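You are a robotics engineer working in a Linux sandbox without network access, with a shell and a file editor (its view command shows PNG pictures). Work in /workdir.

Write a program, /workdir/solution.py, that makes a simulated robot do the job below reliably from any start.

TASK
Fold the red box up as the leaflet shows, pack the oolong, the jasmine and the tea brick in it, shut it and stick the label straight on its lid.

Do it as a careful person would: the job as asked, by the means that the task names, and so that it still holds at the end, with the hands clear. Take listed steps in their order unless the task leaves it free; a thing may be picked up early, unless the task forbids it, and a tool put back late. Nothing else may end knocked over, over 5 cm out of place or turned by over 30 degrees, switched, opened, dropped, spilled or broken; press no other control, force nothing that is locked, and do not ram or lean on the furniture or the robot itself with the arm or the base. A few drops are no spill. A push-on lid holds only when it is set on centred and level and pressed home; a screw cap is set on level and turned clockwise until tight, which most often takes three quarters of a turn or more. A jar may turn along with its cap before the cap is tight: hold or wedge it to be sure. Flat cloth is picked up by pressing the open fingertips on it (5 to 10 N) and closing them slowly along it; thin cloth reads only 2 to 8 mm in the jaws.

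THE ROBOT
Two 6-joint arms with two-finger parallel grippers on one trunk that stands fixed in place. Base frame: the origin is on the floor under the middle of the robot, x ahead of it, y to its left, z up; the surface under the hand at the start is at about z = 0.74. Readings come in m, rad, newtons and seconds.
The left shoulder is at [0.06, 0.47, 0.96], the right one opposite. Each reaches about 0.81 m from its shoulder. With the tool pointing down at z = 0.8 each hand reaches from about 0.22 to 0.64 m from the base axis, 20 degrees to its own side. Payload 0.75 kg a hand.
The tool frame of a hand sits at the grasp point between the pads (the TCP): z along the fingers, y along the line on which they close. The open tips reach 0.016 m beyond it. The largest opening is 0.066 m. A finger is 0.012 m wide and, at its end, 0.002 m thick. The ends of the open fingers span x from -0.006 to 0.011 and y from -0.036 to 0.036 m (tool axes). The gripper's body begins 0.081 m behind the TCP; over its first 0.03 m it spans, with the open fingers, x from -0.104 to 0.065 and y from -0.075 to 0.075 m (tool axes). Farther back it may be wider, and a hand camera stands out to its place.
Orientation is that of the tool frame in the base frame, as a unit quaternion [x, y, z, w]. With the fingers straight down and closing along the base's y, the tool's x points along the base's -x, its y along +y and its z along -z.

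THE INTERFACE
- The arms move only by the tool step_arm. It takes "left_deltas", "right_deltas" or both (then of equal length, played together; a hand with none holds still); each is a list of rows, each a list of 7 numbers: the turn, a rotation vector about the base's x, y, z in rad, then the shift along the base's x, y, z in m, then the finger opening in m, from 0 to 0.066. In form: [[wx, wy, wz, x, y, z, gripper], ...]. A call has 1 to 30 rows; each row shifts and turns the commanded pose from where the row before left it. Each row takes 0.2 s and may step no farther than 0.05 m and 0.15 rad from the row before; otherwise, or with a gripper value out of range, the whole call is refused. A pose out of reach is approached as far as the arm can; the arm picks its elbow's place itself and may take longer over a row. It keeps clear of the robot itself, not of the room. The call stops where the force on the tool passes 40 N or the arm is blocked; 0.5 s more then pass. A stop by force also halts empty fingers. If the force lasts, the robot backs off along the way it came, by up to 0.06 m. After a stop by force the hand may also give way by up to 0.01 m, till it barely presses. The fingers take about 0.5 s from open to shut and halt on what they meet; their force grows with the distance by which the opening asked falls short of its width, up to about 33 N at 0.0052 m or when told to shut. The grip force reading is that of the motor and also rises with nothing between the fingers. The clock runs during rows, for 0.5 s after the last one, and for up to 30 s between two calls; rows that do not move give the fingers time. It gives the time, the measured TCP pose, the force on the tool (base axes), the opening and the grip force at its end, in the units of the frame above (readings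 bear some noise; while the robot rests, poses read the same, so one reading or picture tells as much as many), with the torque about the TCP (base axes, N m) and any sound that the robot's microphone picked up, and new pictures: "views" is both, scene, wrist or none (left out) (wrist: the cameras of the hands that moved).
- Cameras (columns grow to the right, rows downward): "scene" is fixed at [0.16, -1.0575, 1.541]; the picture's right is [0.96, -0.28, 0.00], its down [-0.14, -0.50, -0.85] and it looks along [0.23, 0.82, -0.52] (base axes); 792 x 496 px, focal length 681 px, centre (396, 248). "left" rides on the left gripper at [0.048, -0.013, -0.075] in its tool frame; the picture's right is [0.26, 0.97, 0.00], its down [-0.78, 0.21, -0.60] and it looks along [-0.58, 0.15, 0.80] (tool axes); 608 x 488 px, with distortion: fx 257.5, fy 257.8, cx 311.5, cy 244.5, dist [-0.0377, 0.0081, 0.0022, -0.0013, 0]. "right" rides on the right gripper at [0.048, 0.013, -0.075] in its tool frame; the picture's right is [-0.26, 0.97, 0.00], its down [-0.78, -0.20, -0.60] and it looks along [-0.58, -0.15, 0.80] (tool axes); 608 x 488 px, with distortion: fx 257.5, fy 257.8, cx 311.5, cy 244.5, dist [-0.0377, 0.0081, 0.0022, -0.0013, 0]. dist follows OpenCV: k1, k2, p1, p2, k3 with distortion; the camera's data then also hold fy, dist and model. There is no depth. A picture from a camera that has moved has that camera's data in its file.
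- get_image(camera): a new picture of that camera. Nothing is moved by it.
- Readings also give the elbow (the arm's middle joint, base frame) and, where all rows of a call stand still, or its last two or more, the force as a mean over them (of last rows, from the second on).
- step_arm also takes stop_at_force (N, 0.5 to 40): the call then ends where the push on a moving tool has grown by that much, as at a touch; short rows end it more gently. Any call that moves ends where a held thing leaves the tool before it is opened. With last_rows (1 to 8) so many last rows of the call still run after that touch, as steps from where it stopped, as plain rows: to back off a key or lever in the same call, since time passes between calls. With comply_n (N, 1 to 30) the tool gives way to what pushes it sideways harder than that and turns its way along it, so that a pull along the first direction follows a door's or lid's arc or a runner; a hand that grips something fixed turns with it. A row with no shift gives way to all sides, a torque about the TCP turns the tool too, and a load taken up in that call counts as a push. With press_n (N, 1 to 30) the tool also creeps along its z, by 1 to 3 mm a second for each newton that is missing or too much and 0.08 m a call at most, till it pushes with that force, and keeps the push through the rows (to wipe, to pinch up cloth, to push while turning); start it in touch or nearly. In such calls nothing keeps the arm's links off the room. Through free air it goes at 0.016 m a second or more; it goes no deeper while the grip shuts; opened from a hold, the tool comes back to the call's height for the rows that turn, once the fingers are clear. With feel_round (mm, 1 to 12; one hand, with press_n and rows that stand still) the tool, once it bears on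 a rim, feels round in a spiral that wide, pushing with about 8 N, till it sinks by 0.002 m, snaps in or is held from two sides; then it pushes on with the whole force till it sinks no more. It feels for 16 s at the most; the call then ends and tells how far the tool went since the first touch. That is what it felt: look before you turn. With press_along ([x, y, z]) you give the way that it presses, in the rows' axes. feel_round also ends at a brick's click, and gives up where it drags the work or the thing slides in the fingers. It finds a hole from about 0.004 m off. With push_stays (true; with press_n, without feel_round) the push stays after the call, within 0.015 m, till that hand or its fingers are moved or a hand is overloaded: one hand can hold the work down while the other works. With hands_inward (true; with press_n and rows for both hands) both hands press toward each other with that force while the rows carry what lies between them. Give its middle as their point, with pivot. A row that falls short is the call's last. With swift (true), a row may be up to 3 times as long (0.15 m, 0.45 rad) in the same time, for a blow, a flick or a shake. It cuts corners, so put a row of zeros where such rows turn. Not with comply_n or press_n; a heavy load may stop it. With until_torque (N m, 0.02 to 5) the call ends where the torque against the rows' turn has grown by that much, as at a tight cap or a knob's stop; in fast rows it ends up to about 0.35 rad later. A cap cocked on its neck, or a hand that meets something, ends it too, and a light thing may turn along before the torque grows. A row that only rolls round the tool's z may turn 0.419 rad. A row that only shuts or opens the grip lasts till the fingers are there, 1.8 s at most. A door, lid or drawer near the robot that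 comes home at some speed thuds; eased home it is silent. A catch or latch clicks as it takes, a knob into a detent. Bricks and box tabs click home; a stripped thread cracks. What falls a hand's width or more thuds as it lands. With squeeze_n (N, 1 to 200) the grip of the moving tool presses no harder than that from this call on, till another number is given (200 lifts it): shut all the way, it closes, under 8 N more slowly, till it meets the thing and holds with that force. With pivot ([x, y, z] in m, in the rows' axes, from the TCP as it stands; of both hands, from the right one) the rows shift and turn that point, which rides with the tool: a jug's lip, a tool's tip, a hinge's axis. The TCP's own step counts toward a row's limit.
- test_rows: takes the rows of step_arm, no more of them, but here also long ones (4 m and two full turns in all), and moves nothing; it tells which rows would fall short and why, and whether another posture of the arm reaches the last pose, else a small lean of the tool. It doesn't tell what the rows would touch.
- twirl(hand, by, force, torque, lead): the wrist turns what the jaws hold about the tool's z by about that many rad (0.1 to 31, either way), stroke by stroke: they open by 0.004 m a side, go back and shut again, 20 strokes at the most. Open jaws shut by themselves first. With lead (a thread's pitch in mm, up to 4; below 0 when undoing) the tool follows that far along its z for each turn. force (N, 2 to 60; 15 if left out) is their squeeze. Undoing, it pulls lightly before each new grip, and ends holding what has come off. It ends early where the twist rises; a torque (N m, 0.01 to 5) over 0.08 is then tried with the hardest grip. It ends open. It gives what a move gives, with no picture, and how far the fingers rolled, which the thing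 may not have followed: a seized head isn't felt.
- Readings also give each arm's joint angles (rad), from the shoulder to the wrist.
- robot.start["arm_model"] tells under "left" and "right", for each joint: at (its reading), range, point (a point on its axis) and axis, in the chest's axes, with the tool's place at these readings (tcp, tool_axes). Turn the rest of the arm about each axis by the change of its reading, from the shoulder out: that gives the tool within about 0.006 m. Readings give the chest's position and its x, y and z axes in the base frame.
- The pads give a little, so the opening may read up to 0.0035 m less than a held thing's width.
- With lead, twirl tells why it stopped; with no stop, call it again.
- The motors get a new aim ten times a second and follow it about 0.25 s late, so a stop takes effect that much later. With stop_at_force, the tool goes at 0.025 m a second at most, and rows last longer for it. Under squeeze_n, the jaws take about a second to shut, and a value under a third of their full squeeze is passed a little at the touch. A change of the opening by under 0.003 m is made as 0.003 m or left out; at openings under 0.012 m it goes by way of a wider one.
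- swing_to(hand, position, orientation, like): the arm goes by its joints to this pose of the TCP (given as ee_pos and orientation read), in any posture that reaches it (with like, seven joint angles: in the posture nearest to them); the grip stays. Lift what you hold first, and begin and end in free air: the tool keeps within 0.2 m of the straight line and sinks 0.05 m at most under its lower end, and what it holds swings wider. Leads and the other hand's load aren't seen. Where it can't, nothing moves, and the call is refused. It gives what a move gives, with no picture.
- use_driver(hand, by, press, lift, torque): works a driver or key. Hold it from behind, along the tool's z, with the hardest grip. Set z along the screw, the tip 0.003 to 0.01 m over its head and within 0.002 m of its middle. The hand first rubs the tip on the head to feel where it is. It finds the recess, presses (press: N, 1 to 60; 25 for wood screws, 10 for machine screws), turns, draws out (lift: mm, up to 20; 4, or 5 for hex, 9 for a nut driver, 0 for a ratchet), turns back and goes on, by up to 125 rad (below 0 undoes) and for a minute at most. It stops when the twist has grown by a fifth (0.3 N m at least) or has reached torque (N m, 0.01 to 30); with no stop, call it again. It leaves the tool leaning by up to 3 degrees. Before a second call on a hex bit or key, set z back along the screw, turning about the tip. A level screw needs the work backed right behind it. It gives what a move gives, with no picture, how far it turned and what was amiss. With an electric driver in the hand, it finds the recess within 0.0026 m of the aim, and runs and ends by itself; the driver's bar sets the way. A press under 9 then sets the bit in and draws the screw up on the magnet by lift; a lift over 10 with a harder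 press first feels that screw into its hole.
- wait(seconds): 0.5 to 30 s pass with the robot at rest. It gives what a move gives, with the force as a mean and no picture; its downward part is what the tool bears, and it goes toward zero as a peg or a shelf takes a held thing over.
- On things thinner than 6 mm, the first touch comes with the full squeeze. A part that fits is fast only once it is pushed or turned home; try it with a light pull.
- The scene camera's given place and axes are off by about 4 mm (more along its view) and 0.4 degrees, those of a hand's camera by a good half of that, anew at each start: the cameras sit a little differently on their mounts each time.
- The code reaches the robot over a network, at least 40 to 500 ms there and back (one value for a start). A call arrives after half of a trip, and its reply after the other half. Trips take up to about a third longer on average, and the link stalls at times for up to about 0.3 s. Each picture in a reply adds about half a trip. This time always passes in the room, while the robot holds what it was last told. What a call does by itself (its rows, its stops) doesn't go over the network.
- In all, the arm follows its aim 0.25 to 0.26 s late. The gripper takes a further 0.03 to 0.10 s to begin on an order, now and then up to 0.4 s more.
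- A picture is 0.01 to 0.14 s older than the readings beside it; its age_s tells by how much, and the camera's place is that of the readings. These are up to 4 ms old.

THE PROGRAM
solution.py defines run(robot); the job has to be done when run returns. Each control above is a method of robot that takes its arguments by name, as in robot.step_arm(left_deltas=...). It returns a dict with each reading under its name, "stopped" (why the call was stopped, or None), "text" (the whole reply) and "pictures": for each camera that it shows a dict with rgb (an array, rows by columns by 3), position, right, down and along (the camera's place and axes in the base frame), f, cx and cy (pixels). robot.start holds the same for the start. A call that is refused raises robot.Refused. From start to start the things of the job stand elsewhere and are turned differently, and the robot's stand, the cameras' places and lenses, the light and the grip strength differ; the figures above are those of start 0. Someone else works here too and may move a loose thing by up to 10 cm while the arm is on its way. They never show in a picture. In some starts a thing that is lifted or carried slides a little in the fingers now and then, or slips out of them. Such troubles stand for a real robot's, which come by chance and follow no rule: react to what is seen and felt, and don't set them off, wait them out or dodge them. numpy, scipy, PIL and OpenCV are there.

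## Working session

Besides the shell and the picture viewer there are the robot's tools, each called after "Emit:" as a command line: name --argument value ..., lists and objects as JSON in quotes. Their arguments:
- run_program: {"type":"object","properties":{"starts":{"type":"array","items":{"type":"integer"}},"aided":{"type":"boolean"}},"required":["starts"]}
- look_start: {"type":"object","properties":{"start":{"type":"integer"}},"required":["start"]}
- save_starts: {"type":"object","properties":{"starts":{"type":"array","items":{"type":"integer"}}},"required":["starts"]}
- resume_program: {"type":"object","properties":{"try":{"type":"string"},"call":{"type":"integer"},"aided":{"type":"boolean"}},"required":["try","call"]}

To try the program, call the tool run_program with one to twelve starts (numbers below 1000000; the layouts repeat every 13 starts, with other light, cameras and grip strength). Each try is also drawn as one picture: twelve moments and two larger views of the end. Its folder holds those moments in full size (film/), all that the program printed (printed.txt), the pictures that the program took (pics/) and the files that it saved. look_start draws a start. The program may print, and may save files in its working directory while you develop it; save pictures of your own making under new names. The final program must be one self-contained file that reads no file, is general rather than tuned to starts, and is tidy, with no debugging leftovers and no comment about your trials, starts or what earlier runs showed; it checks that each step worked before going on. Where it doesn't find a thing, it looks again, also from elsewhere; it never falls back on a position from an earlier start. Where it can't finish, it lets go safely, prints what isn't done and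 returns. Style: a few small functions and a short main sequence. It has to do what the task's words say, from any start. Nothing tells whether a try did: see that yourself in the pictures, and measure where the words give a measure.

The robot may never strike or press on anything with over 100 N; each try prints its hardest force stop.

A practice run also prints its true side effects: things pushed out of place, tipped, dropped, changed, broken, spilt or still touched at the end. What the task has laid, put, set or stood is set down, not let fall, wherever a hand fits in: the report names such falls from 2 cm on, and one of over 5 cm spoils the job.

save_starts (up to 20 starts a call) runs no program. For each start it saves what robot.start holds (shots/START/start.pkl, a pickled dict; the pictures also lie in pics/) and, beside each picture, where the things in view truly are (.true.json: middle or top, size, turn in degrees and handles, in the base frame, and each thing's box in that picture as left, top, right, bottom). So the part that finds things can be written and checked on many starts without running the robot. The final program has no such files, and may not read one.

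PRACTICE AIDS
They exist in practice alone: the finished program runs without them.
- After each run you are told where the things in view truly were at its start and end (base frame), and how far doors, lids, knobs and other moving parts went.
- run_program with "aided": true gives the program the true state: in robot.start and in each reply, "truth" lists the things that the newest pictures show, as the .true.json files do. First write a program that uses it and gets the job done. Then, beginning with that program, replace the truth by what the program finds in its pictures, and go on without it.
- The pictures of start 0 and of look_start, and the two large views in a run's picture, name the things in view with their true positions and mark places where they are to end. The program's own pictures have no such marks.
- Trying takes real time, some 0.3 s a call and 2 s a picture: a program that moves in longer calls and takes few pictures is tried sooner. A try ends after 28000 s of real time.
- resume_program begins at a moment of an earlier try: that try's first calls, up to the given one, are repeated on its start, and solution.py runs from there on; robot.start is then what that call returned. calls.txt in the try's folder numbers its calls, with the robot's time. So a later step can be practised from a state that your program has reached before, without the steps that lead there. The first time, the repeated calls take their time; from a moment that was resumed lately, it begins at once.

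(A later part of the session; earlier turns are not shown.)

View /workdir/v/a.png

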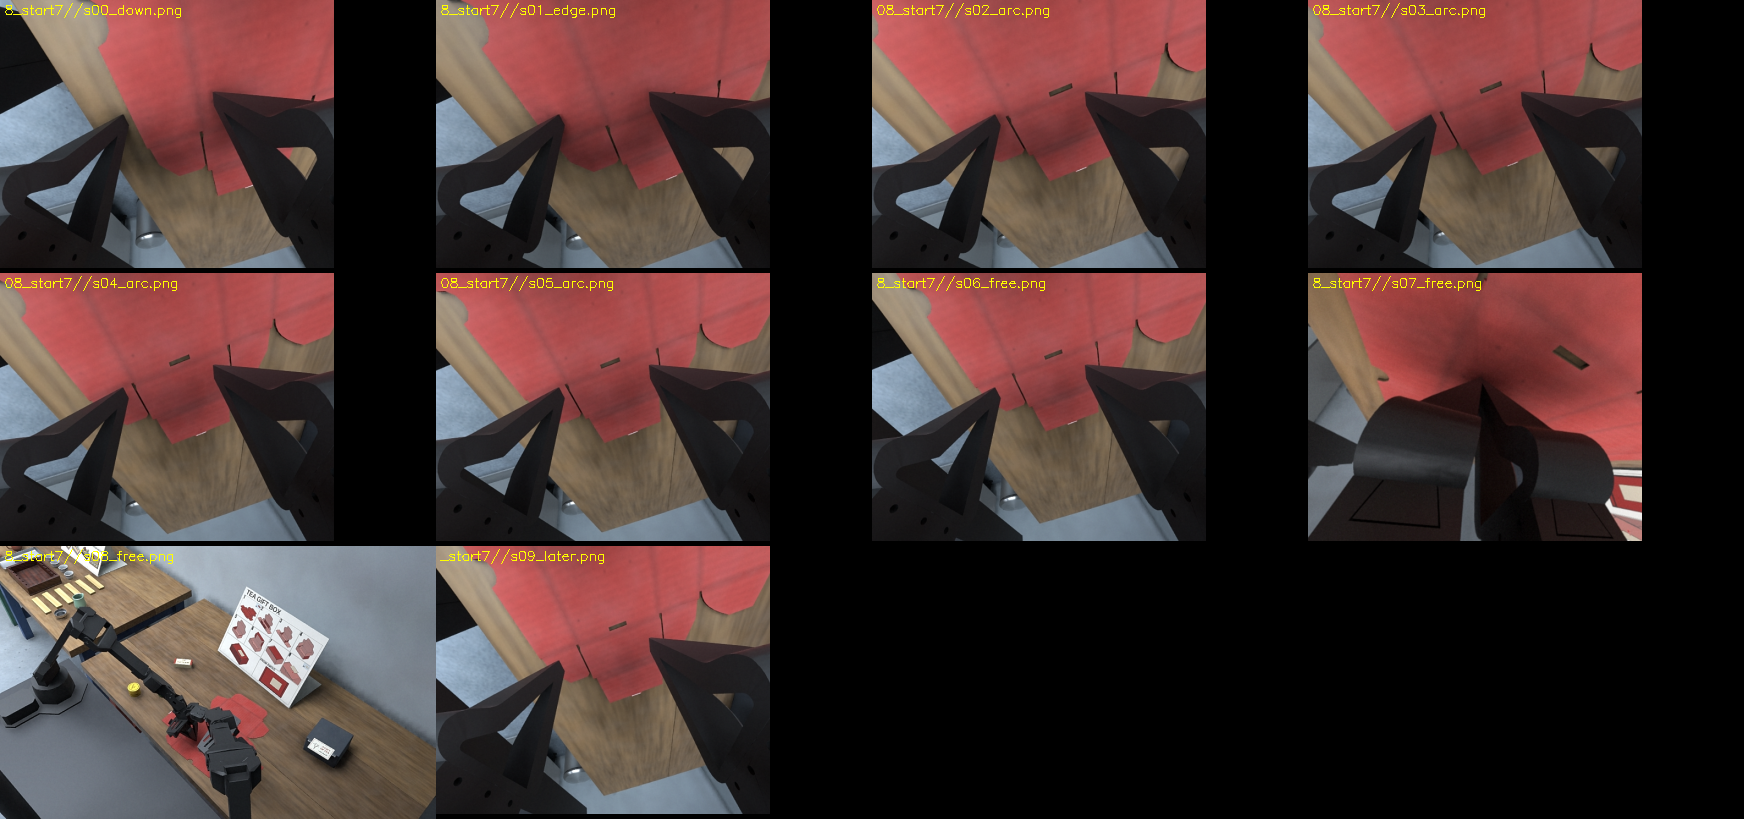

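```bash
cd /workdir && cat core.py
```

```text
import numpy as np, time, pickle, cv2
from scipy.spatial.transform import Rotation as Rot
np.set_printoptions(precision=1,suppress=True,linewidth=200)
TABLE=0.74
OPEN=0.066
UP=np.array([0,0,1.])
def rx(a): c,s=np.cos(a),np.sin(a); return np.array([[1,0,0],[0,c,-s],[0,s,c]])
def ry(a): c,s=np.cos(a),np.sin(a); return np.array([[c,0,s],[0,1,0],[-s,0,c]])
def rz(a): c,s=np.cos(a),np.sin(a); return np.array([[c,-s,0],[s,c,0],[0,0,1]])
def expm(w): return cv2.Rodrigues(np.asarray(w,float))[0]
def logm(R): return Rot.from_matrix(R).as_rotvec()
def wrap(a): return (a+np.pi)%(2*np.pi)-np.pi
def unit(v): v=np.asarray(v,float); return v/np.linalg.norm(v)
def frame(z,x):
    z=unit(z); x=np.array(x,float); x=unit(x-z*(x@z))
    return np.c_[x,np.cross(z,x),z]
def framey(z,y):
    z=unit(z); y=np.array(y,float); y=unit(y-z*(y@z))
    return np.c_[np.cross(y,z),y,z]
class Failed(Exception): pass
# ---------------------------------------------------------------- arms
L1,L2,L3,BEND=np.hypot(0.06,0.3),0.3,0.1997,np.arctan2(0.06,0.3)
TOOL=np.array([[0,0,1.],[0,1,0],[-1,0,0]])
TIP=np.array([0.0035,0,0.016])
LO=np.array([-3.03,-1.8,0.3,-3.03,-1.8,-3.03]); HI=np.array([3.03,1.19,3.08,3.03,2.17,3.03])
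def fk(side,q):
    R=rz(-side*q[0])@ry(q[1]); p=np.array([0.06,0.47*side,0.96])+R@np.array([0.06,0,0.3])
    R=R@ry(q[2]-np.pi/2); p=p+R[:,0]*L2
    R=R@rx(-side*q[3])@ry(q[4])@rx(-side*q[5]); p=p+R[:,0]*L3
    return p,R@TOOL
def ik(side,p,R,near):
    w=p-R[:,2]*L3-np.array([0.06,0.47*side,0.96])
    r=np.hypot(w[0],w[1]); c=(r*r+w[2]**2-L1*L1-L2*L2)/(2*L1*L2)
    if c>1: return None
    e=np.arccos(c)
    q0=-side*np.arctan2(w[1],w[0]); q1=np.arctan2(r,w[2])-np.arctan2(L2*np.sin(e),L1+L2*c)-BEND; q2=e+BEND
    M=(rz(-side*q0)@ry(q1+q2-np.pi/2)).T@R@TOOL.T
    b=np.arccos(np.clip(M[0,0],-1,1)); a=-side*np.arctan2(M[1,0],-M[2,0]); g=-side*np.arctan2(M[0,1],M[0,2])
    sols=[q for q in (np.array([q0,q1,q2,a,b,g]),np.array([q0,q1,q2,wrap(a+np.pi),-b,wrap(g+np.pi)])) if (q>LO).all() and (q<HI).all()]
    return min(sols,key=lambda q:np.abs(q-near).sum()) if sols else None
def levers(side,q):
    """How the fingertips move with each joint, 6 by 3."""
    def tip(q): p,R=fk(side,q); return p+R@TIP
    p=tip(q)
    return np.array([(tip(q+d*1e-4)-p)/1e-4 for d in np.eye(6)])
SAG=np.array([0,0.035,0.04,0.06,0.012,0])
STIFF=np.array([43,265,227,10.4,37.1,10.4])
class Arm:
    def __init__(s,rig,name,side):
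        s.rig,s.name,s.side=rig,name,side
        s.block=slice(0,15) if side>0 else slice(15,30)
        s.read(rig.robot.start)
        s.cmd=fk(side,s.q+SAG*levers(side,s.q)[:,2])
        s.dead=np.array([3,17,6.5,4,4,4])*1e-3; s.bias=np.zeros(6); s.way=np.zeros(6)
        s.aim=s.q.copy(); s.lead=s.q.copy(); s.grip=OPEN; s.push=np.zeros(3)
    def read(s,r):
        s.q=np.delete(r[s.name+'_joint angles'],2); s.width=r[s.name+'_gripper_width']; s.force=np.array(r[s.name+'_wrist_force'])
    def tool(s,q,x=None):
        c=(s.rig.x if x is None else x)[s.block]; p,R=fk(s.side,q+c[:6])
        return p+c[6:9],R
    def tip(s,q=None):
        p,R=s.tool(s.q if q is None else q)
        return p+R@TIP,R
    def solve(s,p,R,near=None):
        c=s.rig.x[s.block]; q=ik(s.side,p-R@TIP-c[6:9],R,s.aim if near is None else near)
        return None if q is None else q-c[:6]
    def plan(s,poses,step,turn,joint):
        """Joint aims and openings, one a row, through the given fingertip poses."""
        out=[]; q=s.aim; g0=s.grip; F0=s.push
        for pose in poses:
            p,R=pose[:2]; g=pose[2] if len(pose)>2 and pose[2] is not None else g0; F=np.array(pose[3],float) if len(pose)>3 else np.zeros(3); p0,R0=s.tip(q); w=logm(R@R0.T)
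            end=s.solve(p,R,q)
            if end is None: raise Failed(f'the {s.name} hand cannot reach {np.round(p*1000)}')
            if joint:
                n=int(np.ceil(max(np.abs(end-q)[:3].sum()*0.5/step,np.abs(end-q)[3:].max()/0.15,1)))
                fine=[s.tip(q+(end-q)*f) for f in np.linspace(0,1,n+1)]
                n=int(np.ceil(n*max(1,max(np.linalg.norm(logm(a[1]@b[1].T)) for a,b in zip(fine,fine[1:]))/turn)))
                qs=[q+(end-q)*(k+1)/n for k in range(n)]
            else:
                n=int(np.ceil(max(np.linalg.norm(p-p0)/step,np.linalg.norm(w)/turn,np.linalg.norm(F-F0)/3,1e-3))); qs=[]
                for k in range(n):
                    f=(k+1)/n; q=s.solve(p0+(p-p0)*f,expm(w*f)@R0,q)
                    if q is None: raise Failed(f'the {s.name} hand cannot get to {np.round(p*1000)}')
                    qs.append(q)
            out+=[(a,g0+(g-g0)*(k+1)/n,F0+(F-F0)*(k+1)/n) for k,a in enumerate(qs)]; q=qs[-1]; g0=g; F0=F
        return out
    def row(s,q,g,F):
        """One row of step_arm, led by the joints' friction and sag."""
        J=levers(s.side,q); lead=q+J@F/STIFF
        s.way=np.clip(s.way+(lead-s.lead)/0.0015,-1,1); s.aim,s.lead,s.grip,s.push=q,lead,g,F
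        p,R=fk(s.side,lead+SAG*J[:,2]+s.bias+s.dead*s.way)
        w,d=logm(R@s.cmd[1].T),p-s.cmd[0]
        w*=min(1,0.149/max(np.linalg.norm(w),1e-9)); d*=min(1,0.049/max(np.linalg.norm(d),1e-9))
        s.cmd=(s.cmd[0]+d,expm(w)@s.cmd[1])
        return [*w,*d,float(np.clip(g,0,OPEN))]
    def learn(s):
        e=s.aim-s.q
        if np.abs(e[[3,5]]).max()>0.025 and abs(s.q[4])<0.45: e[[3,5]]=0
        e=np.clip(e,-0.015,0.015)*(np.abs(s.way)>0.99)
        s.bias+=0.6*e; s.dead=np.clip(s.dead+0.2*e*s.way,0.001,0.025)
    def error(s): return s.tip()[0]-s.tip(s.aim)[0]
class Rig:
    def __init__(s,robot):
        s.robot=robot; s.reply=robot.start
        arm=[0.02,0.01,0.012,0.045,0.025,0.04]+[0.004]*3+[0.0025]*3+[0.003]*3
        s.x=np.zeros(39); s.P=np.diag(np.array(arm*2+[0.006]*3+[0.006]*3+[0.02,0.02,0.1])**2)
        s.left,s.right=Arm(s,'left',1),Arm(s,'right',-1); s.arms=(s.left,s.right)
        s.ang={}
    def call(s,**k):
        s.reply=r=s.robot.step_arm(views='none',**k)
        for a in s.arms: a.read(r)
        if r['stopped']: print('STOPPED',r['stopped'])
        if 'sound' in r['text'] or 'heard' in r['text']: print('SOUND',[l for l in r['text'].split('\n') if 'sound' in l or 'heard' in l])
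        return r
    def move(s,paths,step=0.025,turn=0.11,joint=False,free=True,hold=0,**opts):
        plans={a:a.plan(p if isinstance(p,list) else [p],step,turn,joint) for a,p in paths.items()}
        n=max(map(len,plans.values()))+hold
        for k in range(0,n,30):
            s.call(**{a.name+'_deltas':[a.row(*p[min(i,len(p)-1)]) for i in range(k,min(n,k+30))] for a,p in plans.items()},**opts)
        if free:
            for a in plans: a.learn()
    def settle(s,a,tol=0.0012,tries=3):
        for _ in range(tries):
            if np.linalg.norm(a.error())<tol: break
            e=a.aim-a.q; a.way=np.where(np.abs(e)>0.0015,np.sign(e),a.way*0.5)
            s.call(**{a.name+'_deltas':[a.row(a.aim,a.grip,a.push)]}); a.learn()
    # ------------------------------------------------------------ seeing
    def box(s,x=None):
        b=(s.x if x is None else x)[36:]
        return rz(b[2]),np.array([b[0],b[1],TABLE+CARD/2])
    def at(s,u,v,w=0.):
        R,t=s.box()
        return t+R@np.array([u,v,w])/1000-UP*CARD/2
    def local(s,p):
        R,t=s.box()
        return (p-t+UP*CARD/2)@R*1000
    def camera(s,view,x):
        if view.arm is None: return view.p0+x[30:33],expm(x[33:36])@view.R0
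        a=view.arm; c=x[a.block]; p0,R0=fk(a.side,view.q); p,R=a.tool(view.q,x)
        return p+R@((view.p0-p0)@R0+c[9:12]),R@expm(c[12:15])@R0.T@view.R0
    def look(s,arm=None,pic=None):
        name=arm.name if arm else 'scene'
        if pic is None:
            r=s.robot.get_image(camera=name); pic=r['pictures'][name]; s.truth=r.get('truth')
        v=View(pic); v.arm=arm; v.q=arm.q.copy() if arm else None; v.p0,v.R0=v.p,v.R
        v.p,v.R=s.camera(v,s.x)
        return v
    def jacobian(s,fun):
        y=fun(s.x)
        return y,np.stack([(fun(s.x+d*1e-5)-y)/1e-5 for d in np.eye(len(s.x))],1)
    def update(s,H,S,dy,C):
        K=s.P@H.T@np.linalg.inv(S); s.x=s.x+K@dy; s.P=s.P-K@(S-C)@K.T
    def loosen(s,shift,turn):
        s.P[36:,36:]+=np.diag([shift,shift,turn])**2
    def track(s,view,free={},commit=True):
        view.p,view.R=s.camera(view,s.x); Rb,tb=s.box()
        A0,o0=view.R.T@Rb,(tb-view.p)@view.R
        def rel(x):
            (p,R),(Rb,tb)=s.camera(view,x),s.box(x); D=R.T@Rb@A0.T
            return np.r_[logm(D),(tb-p)@R-D@o0]
        _,H=s.jacobian(rel)
        S=H@s.P@H.T+np.diag([0.005]*3+[0.0008]*3 if view.arm else [0.0003]*3+[0.0003]*3)**2
        f=fit_box(view,A0,o0,S,s.ang,free)
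        if f and commit:
            s.update(H,S,f['x'][:6],f['cov'][:6,:6]); s.ang=f['ang']; view.p,view.R=s.camera(view,s.x)
        return f
    def fit_fingers(s,view):
        a=view.arm; f=np.linspace(.15,.85,8)[:,None]; P=[]; side=[]
        for k in (1,-1):
            A,B=np.array([8.4,32.4*k,16]),np.array([-1,32.4*k,16]); O=A+[0,2.9*k,0]
            for p,q in ((O+[5.1,10.7*k,-25],O),(A,B),(B,B+[-9.2,2.6*k,-25])): P.append(p+f*(q-p)); side.append(k)
        P=np.array(P)/1000
        def pixels(x):
            p,R=a.tool(view.q,x); c,Rc=s.camera(view,x)
            return view.pix((p+P@R.T-c)@Rc)
        px=pixels(s.x); t=px[:,-1]-px[:,0]; t*=(np.array(side)/np.linalg.norm(t,axis=1))[:,None]
        N=np.repeat(np.c_[-t[:,1],t[:,0]],len(f),0); px=px.reshape(-1,2)
        y,H=s.jacobian(lambda x:(pixels(x).reshape(-1,2)*N).sum(1)); S0=H@s.P@H.T; r=np.zeros(len(y))
        for reach in (22,12,6,3):
            d=np.arange(-reach,reach+.1,.5); L=px[:,None]+N[:,None]*(r[:,None]+d)[...,None]
            b0,b1=sample(view.bright,L-N[:,None]),sample(view.bright,L+N[:,None]); sc=(b1-b0)*(b0<90)
            z=r+d[sc.argmax(1)]
            for c in (reach,reach/2,reach/4):
                noise=np.diag(np.where(sc.max(1)>12,1.+(c/3)**2,1e6)*(1+((z-r)/c)**2)**2); r=S0@np.linalg.solve(S0+noise,z)
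        K=s.P@H.T@np.linalg.inv(S0+noise); s.x=s.x+K@z; s.P=s.P-K@H@s.P
        return int((np.abs(z-r)<1).sum())
```

```bash
cd /workdir && cat vis.py && cat dev.py && cat e.py && cat mk.sh sv.sh && ls runs
```

```text
# ---------------------------------------------------------------- the blank
CARD=0.0026
def _mirror(poly): return [(-u,v) for u,v in poly][::-1]
def _sym(half): return half+_mirror(half)
def _flip(poly): return [(u,-v) for u,v in poly][::-1]
_EAR=[(90,54.5),(135,54.5),(138.5,58),(138.5,85),(114,100),(90,101)]
_SIDE={'outer':('base',93.3,[(93.3,-52.7),(144.3,-52.7),(144.3,52.7),(93.3,52.7)]),
       'top':('outer',144.3,[(144.3,-49.7),(151,-49.5),(151,49.5),(144.3,49.7)]),
       'inner':('top',151,[(151,-49.5),(201,-46.5),(201,46.5),(151,49.5)]),
       'bear':('back',90,_EAR),'fear':('front',90,_flip(_EAR)),
       'wing':('lid',82.5,[(82.5,105),(94,109.5),(108,121.5),(118,135),(126,150),(126,184),(82.5,198)])}
PANELS={'base':(None,None,None,_sym([(93.3,-51.5),(93.3,51.5)])),
        'front':('base',(0,-51.5),(-1,0,0),_sym([(0,-92),(7.8,-95.2),(11,-103),(90,-103),(90,-51.5)])),
        'back':('base',(0,51.5),(1,0,0),_sym([(90,51.5),(90,102.1)])),
        'lid':('back',(0,102.1),(1,0,0),_sym([(82.5,102.1),(82.5,202)])),
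        'tuck':('lid',(0,202),(1,0,0),_sym([(78.5,202),(78.5,229.5),(76,239),(69,246.5),(58.5,249.5)]))}
for _n,(_p,_u,_poly) in _SIDE.items():
    for _s,_k in ((1,'R'),(-1,'L')):
        PANELS[_n+_k]=(_p+_k if _p in _SIDE else _p,(_s*_u,0),(0,-_s,0),_poly if _s>0 else _mirror(_poly))
def panel_poses(ang):
    T={}
    for n,(par,piv,axis,_) in PANELS.items():
        if par is None: T[n]=(np.eye(3),np.zeros(3)); continue
        Rp,tp=T[par]; a=np.radians(ang.get(n,0.)); R=rx(a*axis[0]) if axis[0] else ry(a*axis[1]); c=np.array([*piv,0])/1000
        T[n]=(Rp@R,tp+Rp@(c-R@c))
    return T
def _samples(step=4.):
    S=[]
    for k,(n,(_,_,_,poly)) in enumerate(PANELS.items()):
        P=np.array(poly,float)
        for a,b in zip(P,np.roll(P,-1,0)):
            L=np.linalg.norm(b-a)
            if L<3: continue
            m=max(1,int(L/step)); t=(b-a)/L
            for f in (np.arange(m)+.5)/m: S.append([k,*((a+f*(b-a))/1000),*t])
    return np.array(S)
SAMPLES=_samples(); SK=SAMPLES[:,0].astype(int)
def model_points(ang):
    T=panel_poses(ang); Rs=np.array([T[n][0] for n in PANELS])[SK]; ts=np.array([T[n][1] for n in PANELS])[SK]
    return ts+np.einsum('nij,nj->ni',Rs[:,:,:2],SAMPLES[:,1:3]),np.einsum('nij,nj->ni',Rs[:,:,:2],SAMPLES[:,3:5]),Rs[:,:,2]
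class View:
    def __init__(s,pic):
        s.rgb=np.asarray(pic['rgb']); s.p=np.array(pic['position'],float)
        U,_,Vt=np.linalg.svd(np.array([pic['right'],pic['down'],pic['along']]).T); s.R=U@Vt
        s.f=np.array([pic['f'],pic.get('fy',pic['f'])]); s.c=np.array([pic['cx'],pic['cy']])-0.5; s.dist=pic.get('dist',[0]*5)
        s.h,s.w=s.rgb.shape[:2]
        im=cv2.GaussianBlur(s.rgb.astype(np.float32),(0,0),0.8); s.im=im
        r,g,b=np.moveaxis(im+6,2,0)
        s.redness=np.log(r/g)-0.35*np.log(g/b)
        s.bright=im.max(2)
    def pix(s,Q):
        z=np.maximum(Q[...,2],0.005); x=Q[...,0]/z; y=Q[...,1]/z; k1,k2,p1,p2,_=s.dist
        r=np.minimum(x*x+y*y,4.); g=1+k1*r+k2*r*r
        cx,cy=np.clip(x,-2,2),np.clip(y,-2,2)
        return np.stack([x*g+2*p1*cx*cy+p2*(r+2*cx*cx),y*g+p1*(r+2*cy*cy)+2*p2*cx*cy],-1)*s.f+s.c
    def project(s,P): return s.pix((np.asarray(P)-s.p)@s.R)
    def rays(s,px):
        px=np.asarray(px,float).reshape(-1,2); t=(px-s.c)/s.f; x=t.copy()
        for _ in range(6): x+=t-(s.pix(np.c_[x,np.ones(len(x))])-s.c)/s.f
        return np.c_[x,np.ones(len(x))]@s.R.T
    def on_plane(s,px,z):
        d=s.rays(px); return s.p+d*((z-s.p[2])/d[:,2])[:,None]
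def sample(img,px):
    return cv2.remap(img,px[...,0].astype(np.float32),px[...,1].astype(np.float32),cv2.INTER_LINEAR,borderMode=cv2.BORDER_REPLICATE)
def silhouette(view,Q,N):
    m=np.zeros((view.h,view.w),np.uint8)
    for side in (-1,0,1):
        q=Q+side*N*CARD/2; px=np.clip(view.pix(q)*8,-1e5,1e5).astype(np.int32)
        for k in range(len(PANELS)):
            a=px[(SK==k)&(q[:,2]>0.01)]
            if len(a)>2: cv2.fillPoly(m,[a],1,shift=3)
    return m
def edge_matches(view,A,o,ang,reach):
    P,T,N=model_points(ang); Q,T,N=P@A.T+o,T@A.T,N@A.T
    px=view.pix(Q); t=view.pix(Q+T*1e-3)-px; t/=np.linalg.norm(t,axis=1)[:,None]+1e-9
    n=np.c_[t[:,1],-t[:,0]]
    n*=-np.sign(((view.pix(Q+np.cross(N,T)*1e-3)-px)*n).sum(1))[:,None]
    side=np.sign(((view.pix(Q+N*1e-3)-px)*n).sum(1))
    px=view.pix(Q+side[:,None]*N*CARD/2)
    i=np.flatnonzero((Q[:,2]>0.02)&(px>3).all(1)&(px<[view.w-4,view.h-4]).all(1))
    if len(i): i=i[sample(silhouette(view,Q,N).astype(np.float32),px[i,None]+n[i,None]*np.array([2.2,3.5,5.])[:,None]).max(1)<0.3]
    if len(i)==0: return i,side[i],n[i],px[i]
    d=np.arange(-reach-4,reach+4.1,1.); line=px[i,None]+n[i,None]*d[:,None]
    red=sample(view.redness,line)
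    lit=(sample(view.bright,line)>42)&(line>0).all(2)&(line<[view.w-1,view.h-1]).all(2)
    a,b=red[:,:-8],red[:,8:]; slope=np.maximum(red[:,3:-5]-red[:,5:-3],0)
    good=(np.maximum(a,red[:,2:-6])>0.5)&(np.minimum(b,red[:,6:-2])<0.36)&(a>0.36)&lit[:,:-8]&lit[:,8:]
    score=np.where(good,slope/(1+(d[4:-4]/reach)**2),0)
    j=score.argmax(1); found=score.max(1)>0.04
    w=np.where(np.abs(np.arange(score.shape[1])-j[:,None])<=2,slope**2,0)+1e-12
    off=(w*d[4:-4]).sum(1)/w.sum(1)
    i,off=i[found],off[found]
    return i,side[i],n[i],px[i]+n[i]*off[:,None]
def fit_box(view,A0,o0,S,ang,free):
    """Box pose in the camera's axes and the free fold angles, from the red outline."""
    names=list(free); x=np.zeros(6+len(names)); prior=np.zeros((len(x),len(x)))
    prior[:6,:6]=np.linalg.inv(S); prior[6:,6:]=np.diag([free[n]**-2. for n in names]); eps=np.r_[[1e-5]*6,[1e-3]*len(names)]
    def state(x):
        D=expm(x[:3])
        return D@A0,D@o0+x[3:6],{**ang,**{n:ang.get(n,0)+x[6+k] for k,n in enumerate(names)}}
    for reach in (36,28,20,14,10,7,5,4,3):
        i,side,n,tgt=edge_matches(view,*state(x),reach)
        if len(i)<12: return None
        def res(x):
            A,o,a=state(x); P,_,N=model_points(a)
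            return ((view.pix((P[i]+side[:,None]*N[i]*CARD/2)@A.T+o)-tgt)*n).sum(1)
        r0=res(x); J=np.stack([(res(x+d)-r0)/e for e,d in zip(eps,np.diag(eps))],1); dx=np.zeros(len(x))
        for it in range(5):
            c=max(0.8,reach/(2+it)); w=1/(1+((r0+J@dx)/c)**2)**2/(c*c*8)
            H=J.T@(J*w[:,None])+prior; dx=-np.linalg.solve(H,J.T@(w*r0)+prior@x)
        x=x+dx; r=r0+J@dx
    A,o,a=state(x); cov=np.linalg.inv(H)
    return dict(A=A,o=o,ang=a,n=int((np.abs(r)<1.5).sum()),rms=float(np.sqrt(np.mean(np.minimum(r*r,4)))),cov=cov,x=x,sd={n:cov[6+k,6+k]**.5 for k,n in enumerate(names)})
NAMES={'front wall':'front','back wall':'back','lid':'lid','tuck flap':'tuck'}
for _w,_k in (('left','L'),('right','R')):
    NAMES.update({f'{_w} front ear':'fear'+_k,f'{_w} back ear':'bear'+_k,f'{_w} outer wall':'outer'+_k,f'{_w} wall top':'top'+_k,f'{_w} inner wall':'inner'+_k,f'{_w} lid wing':'wing'+_k})
def true_angles(T): return {NAMES[t['name'][8:]]:t['now'] for t in T or [] if 'now' in t}
def true_box(T):
    b=[t for t in T or [] if t['name']=='red box']
    return np.array([*b[0]['centre'][:2],np.radians(b[0]['yaw'])]) if b else None
_N=[0]
def overlay(view,A,o,ang):
    im=view.rgb[...,::-1].copy(); Q=model_points(ang)[0]@A.T+o
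    for p,z in zip(view.pix(Q),Q[:,2]):
        if z>0.01 and np.abs(p).max()<5000: cv2.circle(im,tuple(np.round(p).astype(int).tolist()),0,(255,255,0),-1)
    return im
def snap(g,tag,arm=None,save=True):
    v=g.look(arm); A=true_angles(g.truth); b=[t for t in g.truth or [] if t['name']=='red box']
    print(f'[{_N[0]}] {tag}:',' '.join(f'{k}={a:.0f}' for k,a in sorted(A.items()) if abs(a)>1.5),(b[0]['centre'],b[0]['yaw'],b[0]['tilt']) if b else '',
          ' '.join(f'{a.name[0]}{g.local(a.tip()[0]).round().astype(int)}e{(a.error()@g.box()[0]*1000).round().astype(int)}' for a in g.arms if a.tip()[0][2]<0.95))
    if save: cv2.imwrite(f's{_N[0]:02d}_{tag}.png',v.rgb[...,::-1]); _N[0]+=1
    return v
def calibrate(g):
    L,R=g.arms
    for a in g.arms: print('fingers',g.fit_fingers(g.look(a,g.robot.start['pictures'][a.name])))
    for k,(x,y,z,fw,inw,roll) in enumerate([(.30,.14,.92,0,.1,.3),(.36,.13,.86,.2,.5,1.5),(.24,.13,.85,.6,.1,.5),(.40,.15,.86,-.4,.4,1.3),(.34,.2,.85,.1,.9,2.2)]):
        c=g.at(0,0)
        g.move({a:(np.array([x+c[0]-.36,y*a.side+c[1],z]),frame([fw,-a.side*inw,-1],[-np.cos(roll),a.side*np.sin(roll),0])) for a in g.arms},step=.04,joint=True)
        for a in g.arms:
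            v=g.look(a); f=g.track(v); print(a.name,a.error()*1000,f and (f['n'],round(f['rms'],2),f['x']*1000))
    f=g.track(g.look()); print('scene',f and (f['n'],round(f['rms'],2),f['x']*1000))
    print(g.x[:15]*1000,g.x[15:30]*1000,g.x[30:]*1000,sep='\n')
def run(robot):
    g=Rig(robot); L,R=g.arms
    g.x[36:]=true_box(robot.start['truth']); g.P[36:,36:]=np.diag([.001,.001,.01])**2
    calibrate(g)
    Rb=g.box()[0]
    hold=Rb@frame([.55,.1,-1],[-1,-.3,0])
    d=Rb@[0,1,0]
    tool=framey(d*.18-UP,d); off=tool[:,1]*0.033
    u=60
    print(R.solve(g.at(u,-110,30)+off,tool))
    g.move({L:(g.at(-45,-30,40),hold,0),R:(g.at(u,-110,30)+off,tool,OPEN)},joint=True)
    g.move({L:(g.at(-45,-30,7),hold)},step=.008); g.move({L:(g.at(-45,-30,6),hold,0,[0,0,-14])},free=False)
    g.move({R:(g.at(u,-110,10)+off,tool)},step=.008); g.settle(R); f=g.track(g.look(R))
    g.move({R:(g.at(u,-110,0)+off,tool,None,[0,0,-2])},step=.004,free=False); snap(g,'down',R)
    w0=g.local(R.tip()[0]-off)[2]
    g.move({R:(g.at(u,-103,w0)+off,tool,None,d*5-UP*1.5)},step=.003,free=False); snap(g,'edge',R)
    p0=R.tip()[0]
    def arc(a,F,f=1):
        a=np.radians(a); c,s=np.cos(a),np.sin(a)
        return (p0+0.0515*((1-c)*d+s*UP),tool,None,F*(c*d-s*UP)+f*(s*d+c*UP))
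    for A,F in (((0,5,10,15),5),((20,25,30),5),((35,40,45),4),((50,55,60),3)):
        g.move({R:[arc(a,F) for a in A]},step=.01,free=False); snap(g,'arc',R)
    g.move({R:(R.tip()[0]-d*.012+UP*.02,tool)},step=.01,free=False); snap(g,'free',R); snap(g,'free',L); snap(g,'free')
    robot.wait(seconds=10); snap(g,'later',R)
cat core.py vis.py dev.py $1 > solution.py
# sv.sh cols scale [glob] : montage of the newest run's snaps
d=${4:-$(ls -td runs/*/ | head -1)}; python3 mont.py v/a.png $1 $2 $d/${3:-s*}.png
002_start1
003_start0
004_start4
004_start7
005_start7
006_start1
007_start7
008_start7
```

```bash
cd /workdir && ls runs/008_start7 runs/008_start7/film && cat runs/008_start7/printed.txt | tail -30 && cat shots/7/pics/000_scene.true.json | head -c 5000
```

```text
runs/008_start7:
calls.txt
film
film.png
pics
printed.txt
s00_down.png
s01_edge.png
s02_arc.png
s03_arc.png
s04_arc.png
s05_arc.png
s06_free.png
s07_free.png
s08_free.png
s09_later.png
solution.py

runs/008_start7/film:
00_0s.png
01_9s.png
02_14s.png
03_21s.png
04_26s.png
05_27s.png
06_40s.png
07_46s.png
08_52s.png
09_56s.png
10_67s.png
11_68s.png
fingers 48
fingers 47
left [-1.1 -0.7 -4. ] (269, 0.42, array([ 47.6, -14.1, -48.7,  -1.6,   2.6,  -2.2]))
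right [ 0.5  0.6 -1. ] (263, 0.43, array([ 21.7,  27.5, -30.8,  -5.2,   3.7,   3.1]))
left [ 0.8 -0.8  2.4] (234, 0.48, array([-3.4, -8.1, -3.2, -0.4,  1.2,  2.4]))
right [ 0.2 -0.3 -0.1] (235, 0.46, array([-0.3, 18. ,  9.8,  0.8,  1.4,  3.3]))
left [ 0.3 -1.1 -1.5] (246, 0.61, array([ 0.9, -3.7, -3.3, -0. ,  1.3,  0.8]))
right [-0.5  2.   0.7] (247, 0.46, array([-0.1,  3.1,  1.5, -0.9,  1. ,  0.4]))
left [-0.1  0.7 -0.1] (228, 0.76, array([ 1.3, -3.1,  0.2,  0.5, -1.2, -0. ]))
right [-0.8 -0.1 -4.2] (207, 0.69, array([ 2.2,  2.3,  1.5, -0.4, -0.9, -0.1]))
left [ 0.3 -2.1  2.2] (264, 0.5, array([-1.1, -0.4, -1.2, -0.8,  0.6,  0.6]))
right [1.6 0.2 2.5] (281, 0.42, array([-0.2,  5.1,  2.7, -0.2, -0.5,  0.6]))
scene (300, 0.42, array([-2.6, -7.6, -5.2, -0.9,  1.5, -0.4]))
[  8.3   4.1   6.1 -64.1 -13.5  12.1  -5.   -0.9   2.   -1.1   1.5   6.4  -1.8   0.8  -2.7]
[  1.8   0.3   4.3 -13.4 -24.9  36.   -5.   -0.1   2.2   1.1   2.4  -0.9   4.2   1.3  -1.4]
[    3.1    -0.8     0.7     0.5    -3.2    -6.2   358.5   -24.9 -1526.3]
[ 1.1  0.5  1.8  2.9 -0.7 -0.4]
[0] down:  ([0.357, -0.024, 0.741], -88.0, 0) l[-45 -31   7]e[ 0 -1  1] r[ 58 -78   9]e[-2  0  3]
[1] edge:  ([0.362, -0.02, 0.741], -84.0, 0) l[-46 -29   8]e[-1  1  2] r[ 69 -46  15]e[ 9 25  6]
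[2] arc:  ([0.362, -0.02, 0.741], -84.0, 0) l[-47 -29   7]e[-2  1  1] r[ 81 -17  31]e[12 26  3]
[3] arc:  ([0.362, -0.02, 0.741], -84.0, 0) l[-47 -29   7]e[-2  1  1] r[ 81 -16  42]e[12 23  1]
[4] arc:  ([0.362, -0.02, 0.741], -84.0, 0) l[-47 -29   8]e[-2  1  2] r[ 78 -13  52]e[ 9 17  0]
[5] arc:  ([0.362, -0.02, 0.741], -84.0, 0) l[-47 -29   8]e[-2  1  2] r[76 -8 59]e[ 7 12  0]
[6] free:  ([0.362, -0.02, 0.741], -84.0, 0) l[-47 -29   7]e[-2  1  1] r[ 76 -19  80]e[0 1 0]
[7] free:  ([0.362, -0.02, 0.741], -84.0, 0) l[-47 -29   7]e[-2  1  1] r[ 76 -19  80]e[0 1 0]
[8] free:  ([0.362, -0.02, 0.741], -84.0, 0) l[-47 -29   7]e[-2  1  1] r[ 76 -19  80]e[0 1 0]
[9] later:  ([0.361, -0.019, 0.741], -84.0, 0) l[-47 -29   7]e[-2  1  1] r[ 76 -19  80]e[0 1 0]
{"time_s": 0.0, "things": [{"name": "red box", "centre": [0.358, -0.025, 0.741], "size": [0.186, 0.103, 0.003], "yaw": -88.0, "tilt": 0, "foot_top_z": [0.74, 0.743], "box": [330, 318, 393, 390]}, {"name": "oolong", "centre": [0.382, 0.275, 0.758], "size": [0.046, 0.046, 0.036], "yaw": -54.0, "tilt": 0, "foot_top_z": [0.74, 0.776], "box": [285, 250, 308, 276]}, {"name": "red box inside", "top": [0.362, -0.025, 0.743], "size": [0.142, 0.076], "yaw": -88.0}, {"name": "jasmine", "centre": [0.301, 0.354, 0.758], "size": [0.046, 0.046, 0.036], "yaw": 36.0, "tilt": 0, "foot_top_z": [0.74, 0.776], "box": [232, 249, 256, 275]}, {"name": "tea brick", "centre": [0.54, 0.345, 0.751], "size": [0.076, 0.032, 0.022], "yaw": 130.0, "tilt": 0, "foot_top_z": [0.74, 0.762], "box": [316, 204, 351, 223]}, {"name": "label", "centre": [0.579, -0.317, 0.815], "size": [0.074, 0.046, 0.0], "yaw": -82.0, "tilt": 0, "foot_top_z": [0.815, 0.816], "box": [559, 349, 608, 388]}, {"name": "red box front wall", "centre": [0.281, -0.029, 0.741], "moves": "turns",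 "axis": [-0.04, 1.0, 0.0], "pivot": [0.306, -0.027, 0.741], "now": 0.0, "shut_open": [90.0, 0.0], "box": [311, 349, 385, 426]}, {"name": "red box right outer wall", "centre": [0.363, -0.144, 0.741], "moves": "turns", "axis": [-1.0, -0.04, 0.0], "pivot": [0.362, -0.119, 0.741], "now": -0.0, "shut_open": [90.0, 0.0]}, {"name": "red box right front ear", "centre": [0.287, -0.141, 0.741], "handles": [[0.292, -0.158, 0.741]], "moves": "turns", "axis": [-1.0, -0.04, 0.0], "pivot": [0.284, -0.118, 0.741], "now": -0.0, "shut_open": [90.0, 0.0], "box": [378, 418, 388, 433]}, {"name": "red box back wall", "centre": [0.435, -0.022, 0.741], "moves": "turns", "axis": [0.04, -1.0, 0.0], "pivot": [0.409, -0.023, 0.741], "now": -0.0, "shut_open": [90.0, 0.0], "box": [370, 305, 397, 338]}, {"name": "red box right wall top", "centre": [0.364, -0.173, 0.741], "moves": "turns", "axis": [-1.0, -0.04, 0.0], "pivot": [0.364, -0.17, 0.741], "now": -0.0, "shut_open": [90.0, 0.0]}, {"name": "red box right back ear", "centre": [0.438, -0.134, 0.741], "handles": [[0.435, -0.152, 0.741]], "moves": "turns", "axis": [-1.0, -0.04, 0.0], "pivot": [0.439, -0.112, 0.741], "now": 0.0, "shut_open": [90.0, 0.0]}, {"name": "red box right inner wall", "centre": [0.365, -0.201, 0.741], "handles": [[0.366, -0.218, 0.741]], "moves": "turns", "axis": [-1.0, -0.04, 0.0], "pivot": [0.364, -0.176, 0.741], "now": 0.0, "shut_open": [90.0, 0.0]}, {"name": "red box left outer wall", "centre": [0.353, 0.094, 0.741], "moves": "turns", "axis": [1.0, 0.04, 0.0], "pivot": [0.354, 0.068, 0.741], "now": -0.0, "shut_open": [90.0, 0.0], "box": [312, 303, 368, 348]}, {"name": "red box left front ear", "centre": [0.278, 0.084, 0.741], "handles": [[0.281, 0.101, 0.741]], "moves": "turns", "axis": [1.0, 0.04, 0.0], "pivot": [0.276,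 0.061, 0.741], "now": -0.0, "shut_open": [90.0, 0.0], "box": [303, 337, 330, 364]}, {"name": "red box lid", "centre": [0.51, -0.019, 0.741], "moves": "turns", "axis": [0.04, -1.0, 0.0], "pivot": [0.46, -0.021, 0.741], "now": -0.0, "shut_open": [90.0, 0.0], "box": [390, 283, 483, 347]}]}
```

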